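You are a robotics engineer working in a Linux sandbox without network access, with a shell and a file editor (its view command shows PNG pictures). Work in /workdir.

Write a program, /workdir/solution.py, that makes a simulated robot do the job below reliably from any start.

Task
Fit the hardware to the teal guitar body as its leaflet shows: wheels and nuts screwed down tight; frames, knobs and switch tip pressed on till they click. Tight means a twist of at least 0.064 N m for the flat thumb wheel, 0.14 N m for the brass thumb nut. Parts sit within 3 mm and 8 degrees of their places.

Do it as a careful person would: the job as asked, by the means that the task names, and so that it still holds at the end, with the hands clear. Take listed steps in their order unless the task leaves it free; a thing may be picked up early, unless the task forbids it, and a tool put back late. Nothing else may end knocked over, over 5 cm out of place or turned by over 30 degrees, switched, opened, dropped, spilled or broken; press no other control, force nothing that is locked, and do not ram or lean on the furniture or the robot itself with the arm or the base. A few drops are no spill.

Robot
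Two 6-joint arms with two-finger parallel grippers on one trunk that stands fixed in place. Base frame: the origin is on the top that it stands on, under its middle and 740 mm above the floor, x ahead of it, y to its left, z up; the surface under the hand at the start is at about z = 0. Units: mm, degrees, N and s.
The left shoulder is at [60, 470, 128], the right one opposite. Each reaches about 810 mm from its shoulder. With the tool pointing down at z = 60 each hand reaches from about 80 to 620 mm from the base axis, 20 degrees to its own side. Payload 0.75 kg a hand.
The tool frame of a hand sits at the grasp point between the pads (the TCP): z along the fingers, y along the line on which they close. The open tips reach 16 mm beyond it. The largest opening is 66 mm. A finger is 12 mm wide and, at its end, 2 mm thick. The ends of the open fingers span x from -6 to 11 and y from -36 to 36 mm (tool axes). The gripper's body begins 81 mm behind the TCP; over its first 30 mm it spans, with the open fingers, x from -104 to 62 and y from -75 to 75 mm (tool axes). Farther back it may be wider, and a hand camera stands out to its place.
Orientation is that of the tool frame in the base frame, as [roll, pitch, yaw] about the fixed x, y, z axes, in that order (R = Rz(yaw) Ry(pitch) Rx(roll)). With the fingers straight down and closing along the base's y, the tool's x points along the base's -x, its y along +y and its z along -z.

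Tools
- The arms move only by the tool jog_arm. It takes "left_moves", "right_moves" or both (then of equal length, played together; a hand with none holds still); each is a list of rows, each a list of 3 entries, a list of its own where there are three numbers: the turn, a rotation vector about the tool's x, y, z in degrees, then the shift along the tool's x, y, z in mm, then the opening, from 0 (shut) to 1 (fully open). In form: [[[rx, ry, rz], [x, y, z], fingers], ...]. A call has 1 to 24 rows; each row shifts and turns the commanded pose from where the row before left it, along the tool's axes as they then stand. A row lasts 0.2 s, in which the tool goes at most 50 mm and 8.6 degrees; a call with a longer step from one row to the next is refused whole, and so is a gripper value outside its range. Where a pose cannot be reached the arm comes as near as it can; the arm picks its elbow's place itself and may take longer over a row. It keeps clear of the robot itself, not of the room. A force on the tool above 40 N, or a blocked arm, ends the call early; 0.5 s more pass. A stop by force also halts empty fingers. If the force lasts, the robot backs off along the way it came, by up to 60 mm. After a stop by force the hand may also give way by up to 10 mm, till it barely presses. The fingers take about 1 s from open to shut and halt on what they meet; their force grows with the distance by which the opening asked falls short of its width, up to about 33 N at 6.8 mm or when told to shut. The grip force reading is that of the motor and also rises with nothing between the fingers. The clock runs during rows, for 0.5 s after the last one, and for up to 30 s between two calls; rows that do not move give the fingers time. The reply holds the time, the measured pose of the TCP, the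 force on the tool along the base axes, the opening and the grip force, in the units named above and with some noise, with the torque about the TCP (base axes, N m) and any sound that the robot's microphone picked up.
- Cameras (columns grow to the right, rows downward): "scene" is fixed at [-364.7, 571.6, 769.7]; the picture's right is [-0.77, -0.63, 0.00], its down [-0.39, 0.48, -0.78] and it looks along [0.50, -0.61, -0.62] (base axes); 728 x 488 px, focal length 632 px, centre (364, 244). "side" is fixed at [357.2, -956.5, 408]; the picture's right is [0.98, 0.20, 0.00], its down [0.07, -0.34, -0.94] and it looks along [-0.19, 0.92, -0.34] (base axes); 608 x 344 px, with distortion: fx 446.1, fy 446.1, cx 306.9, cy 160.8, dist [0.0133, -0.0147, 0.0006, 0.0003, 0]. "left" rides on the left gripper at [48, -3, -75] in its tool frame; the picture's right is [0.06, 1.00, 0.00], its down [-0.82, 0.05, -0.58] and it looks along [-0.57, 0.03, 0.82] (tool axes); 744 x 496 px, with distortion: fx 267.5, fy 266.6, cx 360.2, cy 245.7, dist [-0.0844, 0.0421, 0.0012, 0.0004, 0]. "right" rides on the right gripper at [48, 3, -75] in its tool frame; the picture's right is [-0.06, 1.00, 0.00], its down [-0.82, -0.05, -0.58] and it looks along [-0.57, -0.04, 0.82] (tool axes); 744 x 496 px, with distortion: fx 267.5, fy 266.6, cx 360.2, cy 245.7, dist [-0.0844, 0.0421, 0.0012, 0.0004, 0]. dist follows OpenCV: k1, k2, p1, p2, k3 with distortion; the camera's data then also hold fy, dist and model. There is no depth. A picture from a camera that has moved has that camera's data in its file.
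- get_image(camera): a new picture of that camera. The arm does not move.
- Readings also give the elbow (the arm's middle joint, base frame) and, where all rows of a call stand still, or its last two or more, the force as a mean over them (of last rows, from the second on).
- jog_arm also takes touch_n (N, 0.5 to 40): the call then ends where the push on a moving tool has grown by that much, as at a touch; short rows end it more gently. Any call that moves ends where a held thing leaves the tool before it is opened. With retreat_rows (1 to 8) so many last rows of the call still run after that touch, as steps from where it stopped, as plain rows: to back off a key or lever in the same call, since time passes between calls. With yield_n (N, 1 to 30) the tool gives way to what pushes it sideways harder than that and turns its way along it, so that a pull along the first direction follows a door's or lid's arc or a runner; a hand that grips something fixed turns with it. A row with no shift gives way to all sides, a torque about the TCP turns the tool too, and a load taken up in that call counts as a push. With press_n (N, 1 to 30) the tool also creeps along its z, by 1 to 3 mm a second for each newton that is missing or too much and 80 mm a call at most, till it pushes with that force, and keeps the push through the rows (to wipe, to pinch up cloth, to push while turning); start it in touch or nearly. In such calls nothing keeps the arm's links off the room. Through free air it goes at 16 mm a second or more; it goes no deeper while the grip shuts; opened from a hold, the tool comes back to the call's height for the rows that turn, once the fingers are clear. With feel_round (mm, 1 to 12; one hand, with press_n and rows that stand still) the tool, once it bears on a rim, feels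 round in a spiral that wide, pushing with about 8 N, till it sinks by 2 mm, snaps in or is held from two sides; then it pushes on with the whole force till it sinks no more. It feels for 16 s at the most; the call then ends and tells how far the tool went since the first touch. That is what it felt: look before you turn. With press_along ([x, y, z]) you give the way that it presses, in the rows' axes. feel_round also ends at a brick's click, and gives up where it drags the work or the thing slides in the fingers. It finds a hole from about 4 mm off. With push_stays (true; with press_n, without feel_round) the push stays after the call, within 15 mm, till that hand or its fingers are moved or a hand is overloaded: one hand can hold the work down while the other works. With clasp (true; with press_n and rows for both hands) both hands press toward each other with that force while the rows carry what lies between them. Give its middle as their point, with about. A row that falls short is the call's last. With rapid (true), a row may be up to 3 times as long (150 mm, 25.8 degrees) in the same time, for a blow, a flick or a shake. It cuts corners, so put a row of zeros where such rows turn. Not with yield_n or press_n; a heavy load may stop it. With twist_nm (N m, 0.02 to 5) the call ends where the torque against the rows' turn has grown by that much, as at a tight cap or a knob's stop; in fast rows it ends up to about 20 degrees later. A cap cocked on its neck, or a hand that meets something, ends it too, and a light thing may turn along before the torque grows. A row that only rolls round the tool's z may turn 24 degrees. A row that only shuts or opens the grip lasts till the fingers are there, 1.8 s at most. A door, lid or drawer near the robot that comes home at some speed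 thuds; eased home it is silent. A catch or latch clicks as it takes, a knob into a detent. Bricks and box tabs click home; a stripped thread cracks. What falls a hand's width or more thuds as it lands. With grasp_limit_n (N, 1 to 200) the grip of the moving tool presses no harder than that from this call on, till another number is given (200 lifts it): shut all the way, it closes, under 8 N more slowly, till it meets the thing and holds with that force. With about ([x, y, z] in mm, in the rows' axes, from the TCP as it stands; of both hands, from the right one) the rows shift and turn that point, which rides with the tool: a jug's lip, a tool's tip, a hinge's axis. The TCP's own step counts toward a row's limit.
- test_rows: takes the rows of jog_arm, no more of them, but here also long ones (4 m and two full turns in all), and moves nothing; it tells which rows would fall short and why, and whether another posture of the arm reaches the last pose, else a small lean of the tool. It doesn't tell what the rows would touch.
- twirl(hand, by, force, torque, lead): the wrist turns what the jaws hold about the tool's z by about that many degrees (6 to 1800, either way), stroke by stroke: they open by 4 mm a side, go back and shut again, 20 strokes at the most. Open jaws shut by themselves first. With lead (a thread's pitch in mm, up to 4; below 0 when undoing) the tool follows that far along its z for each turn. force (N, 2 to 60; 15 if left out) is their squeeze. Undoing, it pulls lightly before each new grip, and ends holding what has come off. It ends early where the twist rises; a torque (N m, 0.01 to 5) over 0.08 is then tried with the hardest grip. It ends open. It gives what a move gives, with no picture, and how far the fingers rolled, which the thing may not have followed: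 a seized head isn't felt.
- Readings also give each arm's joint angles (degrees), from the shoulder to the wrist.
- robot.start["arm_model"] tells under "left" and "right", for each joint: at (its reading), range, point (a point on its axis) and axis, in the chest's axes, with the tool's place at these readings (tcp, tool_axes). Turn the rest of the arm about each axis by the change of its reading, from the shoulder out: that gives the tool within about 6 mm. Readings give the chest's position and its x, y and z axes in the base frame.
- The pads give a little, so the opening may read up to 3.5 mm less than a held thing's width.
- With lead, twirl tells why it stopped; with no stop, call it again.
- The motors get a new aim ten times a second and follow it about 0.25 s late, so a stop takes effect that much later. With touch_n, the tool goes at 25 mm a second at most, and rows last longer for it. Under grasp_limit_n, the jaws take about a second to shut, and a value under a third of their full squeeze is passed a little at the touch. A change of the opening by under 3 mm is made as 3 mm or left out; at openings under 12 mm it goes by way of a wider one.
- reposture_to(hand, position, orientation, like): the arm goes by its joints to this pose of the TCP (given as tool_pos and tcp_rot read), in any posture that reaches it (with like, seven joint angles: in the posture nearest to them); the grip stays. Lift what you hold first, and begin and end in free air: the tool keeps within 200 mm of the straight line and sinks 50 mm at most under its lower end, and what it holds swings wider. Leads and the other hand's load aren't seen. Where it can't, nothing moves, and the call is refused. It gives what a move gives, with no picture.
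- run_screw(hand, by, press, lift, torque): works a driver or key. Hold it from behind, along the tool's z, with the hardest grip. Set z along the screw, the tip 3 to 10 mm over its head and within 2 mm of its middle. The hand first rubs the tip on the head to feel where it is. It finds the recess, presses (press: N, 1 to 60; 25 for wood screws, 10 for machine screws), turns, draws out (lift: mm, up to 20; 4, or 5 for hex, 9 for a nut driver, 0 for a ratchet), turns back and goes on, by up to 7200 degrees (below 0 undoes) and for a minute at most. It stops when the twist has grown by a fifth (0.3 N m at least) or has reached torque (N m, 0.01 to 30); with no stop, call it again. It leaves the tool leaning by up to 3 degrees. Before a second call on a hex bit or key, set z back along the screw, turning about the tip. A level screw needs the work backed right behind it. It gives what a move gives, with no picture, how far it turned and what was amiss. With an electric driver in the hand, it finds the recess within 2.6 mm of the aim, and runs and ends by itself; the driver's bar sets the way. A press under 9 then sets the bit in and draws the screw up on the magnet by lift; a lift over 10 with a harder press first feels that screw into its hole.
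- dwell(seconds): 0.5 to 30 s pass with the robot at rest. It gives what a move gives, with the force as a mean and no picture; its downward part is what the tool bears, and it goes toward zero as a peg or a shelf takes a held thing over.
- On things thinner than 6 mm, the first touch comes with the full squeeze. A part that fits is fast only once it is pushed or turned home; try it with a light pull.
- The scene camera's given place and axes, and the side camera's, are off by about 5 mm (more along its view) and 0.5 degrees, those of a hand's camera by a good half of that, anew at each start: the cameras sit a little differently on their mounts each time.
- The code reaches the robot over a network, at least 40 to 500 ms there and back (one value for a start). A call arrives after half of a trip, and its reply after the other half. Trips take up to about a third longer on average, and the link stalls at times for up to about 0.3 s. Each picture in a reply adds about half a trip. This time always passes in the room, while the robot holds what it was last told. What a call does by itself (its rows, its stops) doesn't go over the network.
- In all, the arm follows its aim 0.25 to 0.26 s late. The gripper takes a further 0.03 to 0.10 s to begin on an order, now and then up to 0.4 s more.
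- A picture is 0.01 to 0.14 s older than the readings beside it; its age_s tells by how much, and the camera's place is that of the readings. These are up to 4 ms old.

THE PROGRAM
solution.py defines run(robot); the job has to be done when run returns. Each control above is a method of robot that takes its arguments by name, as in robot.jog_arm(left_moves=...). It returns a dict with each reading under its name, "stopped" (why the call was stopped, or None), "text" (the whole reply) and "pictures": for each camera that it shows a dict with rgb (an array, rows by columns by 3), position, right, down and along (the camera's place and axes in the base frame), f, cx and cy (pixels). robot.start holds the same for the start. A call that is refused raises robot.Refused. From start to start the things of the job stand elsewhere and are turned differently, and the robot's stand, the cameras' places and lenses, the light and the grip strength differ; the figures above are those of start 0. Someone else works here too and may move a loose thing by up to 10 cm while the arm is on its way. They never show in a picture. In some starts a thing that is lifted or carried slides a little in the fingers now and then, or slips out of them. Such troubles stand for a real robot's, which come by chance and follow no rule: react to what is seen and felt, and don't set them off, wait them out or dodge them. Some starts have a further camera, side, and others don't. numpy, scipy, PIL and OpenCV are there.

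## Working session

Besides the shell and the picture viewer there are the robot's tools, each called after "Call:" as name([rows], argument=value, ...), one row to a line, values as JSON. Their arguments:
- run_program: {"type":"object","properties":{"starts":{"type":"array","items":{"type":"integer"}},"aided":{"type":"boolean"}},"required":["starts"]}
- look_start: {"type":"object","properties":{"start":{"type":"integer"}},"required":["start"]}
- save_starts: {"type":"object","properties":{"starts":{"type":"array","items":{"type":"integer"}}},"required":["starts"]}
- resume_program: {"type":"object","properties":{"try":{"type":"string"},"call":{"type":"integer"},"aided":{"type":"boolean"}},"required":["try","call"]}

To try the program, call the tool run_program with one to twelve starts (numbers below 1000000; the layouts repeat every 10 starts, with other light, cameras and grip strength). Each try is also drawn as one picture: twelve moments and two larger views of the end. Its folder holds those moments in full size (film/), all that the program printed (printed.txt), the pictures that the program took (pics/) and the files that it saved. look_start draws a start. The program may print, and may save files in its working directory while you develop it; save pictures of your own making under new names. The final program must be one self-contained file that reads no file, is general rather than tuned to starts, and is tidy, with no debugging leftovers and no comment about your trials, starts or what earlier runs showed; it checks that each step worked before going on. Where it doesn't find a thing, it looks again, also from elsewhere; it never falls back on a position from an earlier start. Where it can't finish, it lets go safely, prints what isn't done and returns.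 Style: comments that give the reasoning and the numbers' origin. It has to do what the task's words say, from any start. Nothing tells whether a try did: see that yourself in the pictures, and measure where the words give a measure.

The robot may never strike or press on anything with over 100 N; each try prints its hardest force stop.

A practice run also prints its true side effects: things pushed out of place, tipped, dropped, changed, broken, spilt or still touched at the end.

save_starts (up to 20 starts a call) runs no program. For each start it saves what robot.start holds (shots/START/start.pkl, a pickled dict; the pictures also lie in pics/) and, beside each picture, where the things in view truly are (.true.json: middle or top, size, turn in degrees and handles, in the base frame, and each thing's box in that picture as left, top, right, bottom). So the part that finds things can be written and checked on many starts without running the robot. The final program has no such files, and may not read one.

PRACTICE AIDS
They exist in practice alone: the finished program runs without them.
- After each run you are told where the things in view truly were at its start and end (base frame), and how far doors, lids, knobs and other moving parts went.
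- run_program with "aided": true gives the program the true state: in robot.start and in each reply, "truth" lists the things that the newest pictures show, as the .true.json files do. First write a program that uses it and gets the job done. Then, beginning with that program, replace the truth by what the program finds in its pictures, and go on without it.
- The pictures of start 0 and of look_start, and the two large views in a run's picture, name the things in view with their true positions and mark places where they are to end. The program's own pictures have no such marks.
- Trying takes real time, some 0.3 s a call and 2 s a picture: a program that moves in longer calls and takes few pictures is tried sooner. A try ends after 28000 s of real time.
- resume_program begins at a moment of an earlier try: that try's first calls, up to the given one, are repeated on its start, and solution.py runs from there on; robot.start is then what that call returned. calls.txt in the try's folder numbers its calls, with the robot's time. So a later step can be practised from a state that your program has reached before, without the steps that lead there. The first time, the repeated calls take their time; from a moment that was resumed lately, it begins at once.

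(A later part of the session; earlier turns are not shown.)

```bash
cd /workdir; ls; ls src dev tmp; wc -l src/*.py dev/*.py
```

```text
__pycache__
dev
mk.sh
pics
runs
shots
solution.py
src
start0
tmp
dev:
cam.py
common.py
e1.py
e2.py
eng.py
harness.py
kin.py
x1.py
x2.py
x3.py
x4.py
x5.py
x6.py
x7.py
x8.py

src:
1_base.py
2_shapes.py
3_models.py
4_vision.py
5_arm.py

tmp:
a.png
an1.py
an2.py
arm1.py
b.png
ba0.pkl
ba0.py
ba1.pkl
ba1.py
fing.py
fing2.py
fs.pkl
fv.pkl
gb.py
ld.py
maps.py
mont.py
mosaic.py
n.sh
raw.py
reg.py
reg2.py
scenes0.png
scenes1.png
scenes2.png
sel
show.py
st.py
t1.py
t2.py
t3.py
tune.py
v.py
   71 src/1_base.py
  116 src/2_shapes.py
   99 src/3_models.py
  244 src/4_vision.py
  224 src/5_arm.py
   16 dev/cam.py
   89 dev/common.py
   10 dev/e1.py
   31 dev/e2.py
   38 dev/eng.py
   61 dev/harness.py
   54 dev/kin.py
   45 dev/x1.py
   35 dev/x2.py
   18 dev/x3.py
   19 dev/x4.py
   19 dev/x5.py
   22 dev/x6.py
   32 dev/x7.py
   53 dev/x8.py
 1296 total
```

```bash
cd /workdir; cat src/1_base.py src/2_shapes.py
```

```text
"""Fit the hardware to the guitar body, in the order of its leaflet.

Units are mm, N and radians; poses are 4x4 matrices in the base frame.
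"""
from collections import namedtuple

import cv2
import numpy as np
from scipy.interpolate import CubicSpline
from scipy.spatial.transform import Rotation

DEG = np.pi / 180
inv = np.linalg.inv
norm = np.linalg.norm


# ---------------------------------------------------------------- poses

def pose(rotation=None, position=(0, 0, 0)):
    T = np.eye(4)
    if rotation is not None:
        T[:3, :3] = rotation
    T[:3, 3] = position
    return T


def shift(x=0.0, y=0.0, z=0.0):
    return pose(None, (x, y, z))


def turn(axis, angle):
    """Rotation about the x, y or z axis (0, 1, 2)."""
    i, j = (axis + 1) % 3, (axis + 2) % 3
    T = np.eye(4)
    T[i, i] = T[j, j] = np.cos(angle)
    T[j, i] = np.sin(angle)
    T[i, j] = -T[j, i]
    return T


def from_vector(v):
    """Pose from a shift and a rotation vector."""
    return pose(cv2.Rodrigues(np.array(v[3:], float))[0], v[:3])


def to_vector(T):
    return np.r_[T[:3, 3], Rotation.from_matrix(T[:3, :3]).as_rotvec()]


def apply(T, points):
    return np.asarray(points, float) @ T[:3, :3].T + T[:3, 3]


def wrap(angle, period=2 * np.pi):
    return (angle + period / 2) % period - period / 2


def heading(T):
    return np.arctan2(T[1, 0], T[0, 0])


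def lean(T):
    """Angle between a pose's z axis and straight up."""
    return np.arccos(np.clip(T[2, 2], -1, 1))


def standing(x, y, z, yaw=0.0):
    return shift(x, y, z) @ turn(2, yaw)


DOWN = turn(1, np.pi)   # fingers down, closing along y, camera on the robot's side


# ---------------------------------------------------------------- shapes

def along_edges(corners, z, step=2.0, closed=True):
    """Points on a polygon's sides, clear of its corners, and the sides' directions."""
    corners = np.array(corners, float)
    ends = np.roll(corners, -1, 0)
    points, directions = [], []
    for a, b in list(zip(corners, ends))[:None if closed else -1]:
        n = max(2, int(norm(b - a) / step))
        points.append(a + (np.arange(n)[:, None] + 1) / (n + 1) * (b - a))
        directions.append(np.tile((b - a) / norm(b - a), (n, 1)))
    points, directions = np.vstack(points), np.vstack(directions)
    return np.c_[points, np.full(len(points), z)], np.c_[directions, np.zeros(len(points))]


def along_circle(radius, z, at=(0, 0)):
    a = np.linspace(0, 2 * np.pi, int(np.clip(4 * radius, 14, 48)), endpoint=False)
    return (np.c_[at[0] + radius * np.cos(a), at[1] + radius * np.sin(a), 0 * a + z],
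            np.c_[-np.sin(a), np.cos(a), 0 * a])


def rectangle(width, length, at=(0, 0)):
    return np.array([(-1, -1), (1, -1), (1, 1), (-1, 1)]) * (width / 2, length / 2) + at


class Solid:
    """An upright convex column from z0 to z1: the base of Cylinder and Prism.

    edges names those that show in a picture: "top", "foot" and "sides".
    """

    def contour(self, eye):
        for name, (points, directions), faces_eye in (("top", self.top, eye[2] > self.z1),
                                                      ("foot", self.foot, eye[2] < self.z0)):
            if name in self.edges:
                outward = np.c_[directions[:, 1], -directions[:, 0]]
                keep = faces_eye | ((outward * (eye[:2] - points[:, :2])).sum(1) > 0)
                yield points[keep], directions[keep]
        n = int((self.z1 - self.z0) / 1.6) - 1
        if "sides" in self.edges and n > 1:
            for a, b in self.uprights(eye):
                a, b = np.r_[a, self.z0], np.r_[b, self.z1]
                yield np.linspace(a, b, n + 2)[1:-1], np.tile((b - a) / norm(b - a), (n, 1))

    def hides(self, points, eye, margin):
        """Which points have this solid, grown by margin, between them and the eye."""
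        ray = eye - points
        rise = np.where(np.abs(ray[:, 2]) < 1e-6, 1e-6, ray[:, 2])
        a, b = (self.z0 - margin - points[:, 2]) / rise, (self.z1 + margin - points[:, 2]) / rise
        enter, leave = np.maximum(np.minimum(a, b), 0), np.minimum(np.maximum(a, b), 1)
        return (enter < leave) & self.crossed(points[:, :2], ray[:, :2], enter, leave, margin)


class Cylinder(Solid):
    def __init__(self, radius, z0, z1, at=(0, 0), edges="top foot sides", top_radius=None):
        self.radius, self.top_radius = radius, top_radius or radius
        self.z0, self.z1, self.at, self.edges = z0, z1, np.array(at, float), edges
        self.top, self.foot = along_circle(self.top_radius, z1, at), along_circle(radius, z0, at)

    def uprights(self, eye):
        off = eye[:2] - self.at
        widening = (self.top_radius - self.radius) / (self.z1 - self.z0)
        radius = self.radius + widening * (eye[2] - self.z0)
        if norm(off) < abs(radius) + 0.2 * abs(eye[2] - self.z1):   # seen end on
            return []
        a = np.arctan2(off[1], off[0]) + np.array([-1, 1]) * np.arccos(radius / norm(off))
        return [(self.at + self.radius * d, self.at + self.top_radius * d)
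                for d in np.c_[np.cos(a), np.sin(a)]]

    def crossed(self, start, ray, enter, leave, margin):
        start = start - self.at
        t = np.clip(-(start * ray).sum(1) / ((ray * ray).sum(1) + 1e-9), enter, leave)
        return norm(start + t[:, None] * ray, axis=1) < self.top_radius + margin


class Prism(Solid):
    def __init__(self, corners, z0, z1, edges="top foot sides"):
        self.corners, self.z0, self.z1, self.edges = np.array(corners, float), z0, z1, edges
        self.top, self.foot = along_edges(corners, z1), along_edges(corners, z0)
        side = np.roll(self.corners, -1, 0) - self.corners
        self.normals = np.c_[side[:, 1], -side[:, 0]] / norm(side, axis=1)[:, None]

    def uprights(self, eye):
        near = (self.normals * (eye[:2] - self.corners)).sum(1) > 0
        return [(corner, corner) for corner in self.corners[near != np.roll(near, 1)]]

    def crossed(self, start, ray, enter, leave, margin):
        room = (self.normals * self.corners).sum(1) + margin - start @ self.normals.T
        rate = ray @ self.normals.T
        t = room / np.where(np.abs(rate) < 1e-9, 1e-9, rate)
        enter = np.maximum(enter, np.where(rate < 0, t, -np.inf).max(1))
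        return enter < np.minimum(leave, np.where(rate >= 0, t, np.inf).min(1))


class Shape:
    """Solids, plus lines drawn on faces that look up (marks) or down (undermarks)."""

    def __init__(self, solids, marks=(), undermarks=()):
        self.solids, self.marks, self.undermarks = list(solids), list(marks), list(undermarks)

    def contour(self, eye):
        """Points on the edges that the eye can see, and the edges' directions."""
        lines = [line for solid in self.solids for line in solid.contour(eye)]
        lines += [line for line in self.marks if eye[2] > line[0][0, 2]]
        lines += [line for line in self.undermarks if eye[2] < line[0][0, 2]]
        points, directions = (np.vstack(a) for a in zip(*lines))
        # Where an edge is foreshortened its points would pile up, so they are thinned out.
        length = norm(np.cross(directions, points - eye), axis=1) / norm(points - eye, axis=1)
        seen = (np.diff(np.floor(np.cumsum(np.minimum(1.2 * length, 1))), prepend=0) > 0)
        seen &= (length > 0.2) & ~self.hides(points, eye, -0.4)
        return points[seen], directions[seen]

    def hides(self, points, eye, margin):
        return np.any([solid.hides(points, eye, margin) for solid in self.solids], axis=0)
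```

```bash
cd /workdir; cat src/3_models.py src/4_vision.py
```

```text
# ---------------------------------------------------------------- the guitar
# All sizes were measured from hand-camera pictures.  The body's frame has its origin on the
# top face in the middle of the bridge cavity, y toward the neck and x toward the switch side.

BODY_HEIGHT = 42.0
OUTLINE = [
    (-34.6, 185.3), (-36.2, 184.3), (-39, 177.2), (-43, 163.8), (-47, 156.2), (-54.8, 160.3),
    (-58.9, 168.2), (-63.6, 177.8), (-72.9, 189.7), (-100.9, 187.7), (-112.8, 175.1),
    (-117.9, 159.4), (-120.8, 138.4), (-117.4, 107.8), (-109.3, 86.2), (-105.9, 63),
    (-114.9, 36.9), (-129.1, 18.5), (-143.9, -7.4), (-152.2, -38.1), (-153.2, -61.2),
    (-152.1, -83.5), (-146.9, -116.1), (-131, -141.1), (-109.9, -157.2), (-83, -170.8),
    (-57.2, -169.1), (-42.7, -162.2), (-9.6, -146), (17.6, -144), (37.9, -150.5),
    (70.4, -164.4), (88.9, -170), (108.3, -165.6), (123.6, -151.7), (134.6, -139.8),
    (148.2, -112.5), (149.8, -88.4), (148.4, -63.8), (146.6, -34.9), (129.4, 16.6),
    (118.6, 32.6), (101.8, 60.8), (101.3, 89), (111.3, 110.2), (121, 130.7), (125.9, 161.9),
    (119.9, 192.9), (109.8, 214.8), (100.1, 222.8), (81.6, 224), (69.7, 214.5), (64.7, 201.1),
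    (62.2, 191.3), (56.2, 177.1), (53, 174.6), (44.2, 178.4), (36.8, 185.8), (34.6, 187.9)]
NECK_POCKET = [(27.3, 186), (27.3, 127.8), (-27.3, 127.8), (-27.3, 186)]
NECK_CAVITY, BRIDGE_CAVITY = (0, 86), (0, 0)
CAVITY_DEPTH = 17.7
BRIDGE_POSTS = [(-37, -46), (37, -46)]
TAIL_STUDS = [(-41, -94), (41, -94)]
POTS = [(-90, 10), (-110, -36), (-107, -85), (-83, -130)]   # from the neck to the tail
GUARD_PINS = [(-68, 70), (-74, 134)]
SWITCH = (90, 156)

Post = namedtuple("Post", "base_radius shoulder radius top")
BRIDGE_POST = Post(6.0, 4.5, 2.45, 23.2)
TAIL_STUD = Post(7.5, 3.6, 2.9, 24.4)
POT = Post(6.6, 2.5, 2.95, 12.2)
GUARD_PIN = Post(7.0, 7.5, 3.0, 13.3)
SWITCH_LEVER = Post(6.0, 7.5, 2.15, 18.6)


def body_outline(step):
    knots = np.r_[0, np.cumsum(norm(np.diff(OUTLINE, axis=0), axis=1))]
    curve, t = CubicSpline(knots, OUTLINE), np.arange(4, knots[-1] - 4, step)
    directions = curve(t, 1) / norm(curve(t, 1), axis=1)[:, None]
    return np.c_[curve(t), 0 * t], np.c_[directions, 0 * t]


def body_shape():
    marks = [body_outline(3.5), along_edges(NECK_POCKET, 0.0, 3.0, closed=False)]
    marks += [along_edges(rectangle(72, 40, at), 0.0, 3.0) for at in (NECK_CAVITY, BRIDGE_CAVITY)]
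    solids = []
    for post, places in ((BRIDGE_POST, BRIDGE_POSTS), (TAIL_STUD, TAIL_STUDS), (POT, POTS),
                         (GUARD_PIN, GUARD_PINS), (SWITCH_LEVER, [SWITCH])):
        for at in places:
            # A base's wall mirrors the lacquer, so only its top rim makes a sure edge.
            if post is POT:
                a = np.arange(6) * np.pi / 3
                corners = at + post.base_radius * np.c_[np.cos(a), np.sin(a)]
                solids.append(Prism(corners, 0, post.shoulder, edges="top"))
            else:
                solids.append(Cylinder(post.base_radius, 0, post.shoulder, at, edges="top"))
            solids.append(Cylinder(post.radius, post.shoulder, post.top - 0.6, at, edges="sides"))
    return Shape(solids, marks)


BODY = body_shape()


# ---------------------------------------------------------------- the parts
# A part's frame has its origin in the middle of its underside, z up and y along its length.

def washer_shape(radius, height, hole, edges="top foot sides"):
    return Shape([Cylinder(radius, 0, height, edges=edges)],
                 [along_circle(hole, height)], [along_circle(hole, 0)])


def plate_shape(corners, height, hole, holes, edges="top foot sides", marks=()):
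    return Shape([Prism(corners, 0, height, edges)],
                 [along_circle(hole, height, at) for at in holes] + list(marks),
                 [along_circle(hole, 0, at) for at in holes])


def frame_shape():
    outer, inner, height = (47.2, 90), (39.6, 71.6), 9
    bars = [Prism(rectangle(3.8, 90, (side * 21.7, 0)), 0, height, "") for side in (-1, 1)]
    bars += [Prism(rectangle(47.2, 9.2, (0, side * 40.4)), 0, height, "") for side in (-1, 1)]
    return Shape(bars, [along_edges(rectangle(*size), z)
                        for size in (outer, inner) for z in (0, height)])


PICKUP = Shape([Prism(rectangle(37.5, 69.6), 0, 34)],
               [along_circle(2.35, 34, (x, y)) for x in (-9.1, 9.1) for y in np.linspace(-25.4, 25.4, 6)])
FRAME = frame_shape()
WHEEL = washer_shape(9.5, 6, 2.85)
NUT = washer_shape(9.5, 11.7, 3.2)
RING = washer_shape(17.4, 3, 6.45, "top")
BRIDGE = plate_shape(rectangle(13.7, 89.7), 11, 3.2, [(0, -37), (0, 37)])
TAILPIECE = plate_shape(rectangle(18.7, 103.7), 12, 3.7, [(0, -41), (0, 41)])
GUARD = plate_shape([(20.5, -50), (20.5, 50), (-8.5, 50), (-20.5, 35.7), (-10.7, -38), (1.2, -50)],
                    3, 3.7, [(7.5, -30), (1.5, 34)], "top")
KNOB = Shape([Cylinder(12.6, 0, 13), Cylinder(11, 13, 15.7, edges="top")], [], [along_circle(3.3, 0)])
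TIP = Shape([Cylinder(6.3, 0, 16, edges="foot sides"),
             Cylinder(6.3, 16, 21, edges="top sides", top_radius=3.3)], [], [along_circle(2.3, 0)])


# ---------------------------------------------------------------- pictures

# Straight edges of one finger (start and end; tool axes, y counted from the fingertip's face).
FINGER_EDGES = np.array([
    [(7.9, 0.0, 16.28), (-0.88, -0.05, 16.22)], [(-1.35, 0.08, 15.36), (-25.45, 6.71, -51.95)],
    [(8.64, 1.61, 17.22), (18.67, 25.1, -34.39)], [(9.71, 7.21, -42.16), (6.06, 3.48, -18.22)],
    [(10.55, 6.88, -42.96), (17.04, 7.93, -49.88)], [(9.11, 8.28, -54.92), (-5.6, 7.38, -55.4)],
    [(25.19, 14.99, -43.3), (25.47, 20.58, -43.11)]])
# Two rings of points that together cover a finger as its camera sees it.
FINGER_COVER = [
    [(8, 0, 16.3), (8.5, 1.9, 16.3), (18.7, 25.1, -34.4), (25.2, 23, -43.2), (26, 30, -44),
     (30, 30, -54), (22, 34, -66), (-20, 30, -76), (-34, 9, -76), (-25.5, 6.7, -52), (-1.1, 0, 16.2)],
    [(25.2, 8, -43.2), (25.4, 26, -43.2), (22, 26, -60), (22, 8, -60)]]
EDGE_MIN = 0.025   # wood grain and shadow rims stay below this contrast per pixel


def lookup(image, uv):
    """An image's values at any array of (column, row) positions."""
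    flat = np.asarray(uv, np.float32).reshape(-1, 2)
    rows = -(-len(flat) // 1024)    # remap wants a 2-D array of moderate size
    grid = np.zeros((max(rows, 1) * 1024, 2), np.float32)
    grid[:len(flat)] = flat
    values = cv2.remap(image, grid.reshape(-1, 1024, 2), None, cv2.INTER_LINEAR,
                       borderMode=cv2.BORDER_REPLICATE)
    return values.reshape(-1, *image.shape[2:])[:len(flat)].reshape(uv.shape[:-1] + image.shape[2:])


class Picture:
    """A camera picture with the pose from which it was taken."""

    def __init__(self, data, camera=None):
        self.lens = data
        u, _, v = np.linalg.svd(np.array([data["right"], data["down"], data["along"]]).T)
        self.told = pose(u @ v, data["position"])
        self.camera = self.told if camera is None else camera
        rgb = data["rgb"].astype(np.float32)
        self.fine = cv2.GaussianBlur(rgb, (0, 0), 0.7)
        self.soft = cv2.GaussianBlur(rgb, (0, 0), 3.0)
        self.free = np.zeros(rgb.shape[:2], np.float32)
        self.free[4:-4, 4:-4] = 1
        self._field = None

    def project(self, points):
        """Pixels of points given in the camera's axes."""
        lens = self.lens
        x, y = (points[..., i] / np.maximum(points[..., 2], 1e-3) for i in (0, 1))
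        k1, k2, p1, p2, k3 = lens.get("dist", np.zeros(5))
        r = np.minimum(x * x + y * y, 9.0)
        s = 1 + r * (k1 + r * (k2 + r * k3))
        u = x * s + 2 * p1 * x * y + p2 * (r + 2 * x * x)
        v = y * s + p1 * (r + 2 * y * y) + 2 * p2 * x * y
        return np.stack([lens["f"] * u + lens["cx"], lens.get("fy", lens["f"]) * v + lens["cy"]],
                        -1).clip(-5000, 5000)

    def pixels(self, points):
        return self.project(apply(inv(self.camera), points))

    def shows(self, uv):
        return lookup(self.free, uv) > 0.99

    def mask_fingers(self, mount, width):
        for ring in FINGER_COVER:
            ring = np.array(ring) + (0, width / 2, 0)
            ring = np.vstack([np.linspace(a, b, 6) for a, b in zip(ring, np.roll(ring, -1, 0))])
            for side in (-1, 1):
                points = apply(inv(mount), ring * (1, side, 1))
                points[:, 2] = np.maximum(points[:, 2], norm(points[:, :2], axis=1) / 2.5)
                polygon = [self.project(points).round().astype(np.int32)]
                cv2.fillPoly(self.free, polygon, 0)
                cv2.polylines(self.free, polygon, True, 0, 6)

    def across(self, points, directions):
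        """Pixels of edge points (camera axes), and the picture's directions across the edges."""
        uv = self.project(points)
        t = self.project(points + 0.2 * directions) - uv
        t /= norm(t, axis=1)[:, None] + 1e-9
        return uv, np.c_[t[:, 1], -t[:, 0]]

    def find_edges(self, uv, normals, reach):
        """Distance along each normal to the likeliest edge within reach, and its contrast.

        Contrast is what the fine picture's slope has over the soft one's: that keeps the
        sharp rims of things and drops the rims of shadows.  It is taken relative to the
        brightness, as black parts often lie in the hand's own shadow.
        """
        steps = np.arange(-reach - 1.5, reach + 1.51, 0.5)
        line = uv[:, None] + steps[None, :, None] * normals[:, None]
        aside = np.c_[-normals[:, 1], normals[:, 0]][:, None]
        fine = sum(lookup(self.fine, line + k * aside) for k in (-1, 0, 1)) / 3
        soft = lookup(self.soft, line)
        slope, soft_slope = (norm(a[:, 4:] - a[:, :-4], axis=2) / 2 for a in (fine, soft))
        contrast = (slope - soft_slope) / (np.minimum(soft[:, 2:-2].mean(2), 70) + 12)
        before, here, after = slope[:, :-2], slope[:, 1:-1], slope[:, 2:]
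        contrast = np.maximum(contrast[:, 1:-1], 0) * ((here >= before) & (here >= after))
        steps = steps[3:-3]
        merit = contrast / (contrast + 0.08) * np.exp(-0.5 * (steps / (0.8 * reach)) ** 2)
        best = np.arange(len(uv)), merit.argmax(1)
        peak = 0.25 * (before - after)[best] / np.minimum((before - 2 * here + after)[best], -1e-6)
        return steps[best[1]] + peak.clip(-0.5, 0.5), contrast[best]

    def edge_field(self):
        """Edge contrast with doubled direction angle, so that crossing edges cancel."""
        if self._field is None:
            terms = []
            for image in (self.fine, self.soft):
                gx, gy = (cv2.Sobel(image, -1, *d, scale=1 / 8) for d in ((1, 0), (0, 1)))
                terms.append([cv2.transform(a, np.ones((1, 3))) for a in (gx * gx, gy * gy, gx * gy)])
            (xx, yy, xy), (soft_xx, soft_yy, _) = terms
            contrast = np.maximum(np.sqrt(xx + yy) - np.sqrt(soft_xx + soft_yy), 0)
            contrast /= np.minimum(self.soft.mean(2), 70) + 12
            weight = contrast / (contrast + 0.06) / (xx + yy + 1e-6) * self.free
            self._field = np.dstack([(xx - yy) * weight, 2 * xy * weight])
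        return self._field


Fit = namedtuple("Fit", "pose support count information")


def visible_edges(picture, shape, T, others=()):
    """The shape's edge points (its own axes) that the picture can show, with their directions.

    others are (shape, pose) of things that may stand in the way.
    """
    eye = picture.camera[:3, 3]
    points, directions = shape.contour(apply(inv(T), eye))
    seen = apply(inv(picture.camera) @ T, points)
    keep = (seen[:, 2] > 15) & picture.shows(picture.project(seen))
    points, directions = points[keep], directions[keep]
    for other, place in others:
        keep = ~other.hides(apply(inv(place) @ T, points), apply(inv(place), eye), 1.2)
        points, directions = points[keep], directions[keep]
    return points, directions


def fit(pictures, shape, start, spread, others=(), reaches=(4, 3, 2, 1.5), pivot=None, prior=None):
    """Move a shape from the pose start till its edges lie on the edges in the pictures.

    spread is the doubt (3 shifts, 3 turns) in the pose prior, in the axes of pivot.  Support
    is the share of the shape's visible edge points that found an edge within a pixel.
    """
    prior = start if prior is None else prior
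    pivot = prior if pivot is None else pivot
    T, weights = start, 1 / np.asarray(spread, float) ** 2
    for reach in reaches:
        jacobians, misses, trusts = [np.zeros((0, 6))], [np.zeros(0)], [np.zeros(0)]
        for picture in pictures:
            points, directions = visible_edges(picture, shape, T, others)
            to_camera = inv(picture.camera) @ T
            seen = apply(to_camera, points)
            uv, normals = picture.across(seen, directions @ to_camera[:3, :3].T)
            miss, contrast = picture.find_edges(uv, normals, reach)
            axes = (inv(picture.camera) @ pivot)[:3, :3].T
            rate = np.stack([((picture.project(seen + 0.01 * a) - uv) * normals).sum(1)
                             for a in axes], 1) / 0.01
            jacobians.append(np.c_[rate, np.cross(apply(inv(pivot) @ T, points), rate)])
            misses.append(miss)
            trusts.append((contrast > EDGE_MIN) * contrast / (contrast + 0.04))
        J, miss, trust = np.vstack(jacobians), np.concatenate(misses), np.concatenate(trusts)
        moved, step = to_vector(inv(pivot) @ T @ inv(prior) @ pivot), np.zeros(6)
        for _ in range(4):
            # Neighbouring points err alike, so each counts as good to 1 px only.
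            w = trust / (1 + ((miss - J @ step) / (0.35 * reach)) ** 2)
            information = J.T @ (w[:, None] * J)
            step = np.linalg.solve(information + np.diag(weights), J.T @ (w * miss) - weights * moved)
        T = pivot @ from_vector(step) @ inv(pivot) @ T
    hits = (trust > 0) & (np.abs(miss - J @ step) < 1.0)
    return Fit(T, hits.sum() / max(len(hits), 1), len(hits), information)


def grid(*ranges):
    """All combinations of steps, from (half width, step) for each axis."""
    axes = [np.arange(-int(half / step), int(half / step) + 1) * step for half, step in ranges]
    return np.stack(np.meshgrid(*axes, indexing="ij"), -1).reshape(-1, len(axes))


def search(picture, shape, poses, offsets, others=(), blur=1.0, keep=3):
    """The best distinct placements among the poses shifted by the offsets (base axes)."""
    field = cv2.GaussianBlur(picture.edge_field(), (0, 0), blur)
    found = []
    for T in poses:
        points, directions = shape.contour(apply(inv(T), picture.camera[:3, 3]))
        every = max(1, len(points) // 70)
        to_camera = inv(picture.camera) @ T
        seen = apply(to_camera, points[::every])
        _, n = picture.across(seen, directions[::every] @ to_camera[:3, :3].T)
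        uv = picture.project(seen[None] + (offsets @ picture.camera[:3, :3])[:, None])
        wanted = np.c_[n[:, 0] ** 2 - n[:, 1] ** 2, 2 * n[:, 0] * n[:, 1]]
        score = (lookup(field, uv) * wanted).sum(2).mean(1)
        for _ in range(keep):
            best = score.argmax()
            found.append((score[best], shift(*offsets[best]) @ T))
            score[norm(offsets - offsets[best], axis=1) < 3] = -1
    chosen = []
    for _, T in sorted(found, key=lambda f: -f[0]):
        steps = [to_vector(inv(other) @ T) for other in chosen]
        if all(norm(s[:3]) > 2.5 or norm(s[3:]) > 8 * DEG for s in steps):
            chosen.append(T)
        if len(chosen) == keep:
            break
    return chosen


class Fingers:
    """Both fingers' edges, as a shape in the tool's axes."""

    def __init__(self, width):
        lines = [(np.linspace(0.15, 0.85, n)[:, None] * (b - a) + a + (0, width / 2, 0),
                  np.tile((b - a) / norm(b - a), (n, 1)))
                 for (a, b), n in zip(FINGER_EDGES, (8, 24, 18, 6, 5, 6, 5))]
        self.lines = [np.vstack([a, a * (1, -1, 1)]) for a in map(np.vstack, zip(*lines))]

    def contour(self, eye):
        return self.lines


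def find_mount(data, told, width):
    """The camera's true pose on its hand, from where the open fingers show in a picture."""
    picture, fingers = Picture(data, told), Fingers(width)
    spread = [2.5] * 3 + [0.25 * DEG] * 3
    fits = [fit([picture], fingers, T, spread, reaches=(6, 4, 3, 2, 1.5), prior=np.eye(4),
                pivot=shift(*told[:3, 3]))
            for T in search(picture, fingers, [np.eye(4)], grid(*[(7, 0.7)] * 3), blur=2.0)]
    best = max(fits, key=lambda f: f.support)
    return inv(best.pose) @ told, best.support


def search_body(picture):
    """Rough poses of the body: its outline has teal on the inside and none outside."""
    red, green, blue = cv2.split(picture.soft)
    teal = ((np.minimum(green, blue + 0.15 * green) - red) / (green + 15) / 0.25).clip(0, 1)
    teal = cv2.GaussianBlur((teal - 0.4) * picture.free, (0, 0), 2)
    floor = np.c_[grid((480, 4), (480, 4)), np.full(241 * 241, BODY_HEIGHT)] + (330, 0, 0)
    seen = apply(inv(picture.camera), floor)
    plan = (lookup(teal, picture.project(seen)) * (seen[:, 2] > 30)).reshape(241, 241)
    found = []
    for yaw in np.arange(-40, 41, 2.5) * DEG:
        ring = apply(turn(2, yaw), body_outline(6.0)[0])[:, 1::-1] / 4 + 70
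        inside = cv2.fillPoly(np.zeros((141, 141), np.float32), [ring.round().astype(np.int32)], 1)
        pattern = 2 * inside - cv2.dilate(inside, np.ones((13, 13)))
        score = cv2.filter2D(plan.astype(np.float32), -1, pattern, borderType=cv2.BORDER_CONSTANT)
        found.append((score.max(), standing(*floor[score.argmax()], yaw)))
    return max(found, key=lambda f: f[0])[1]
```

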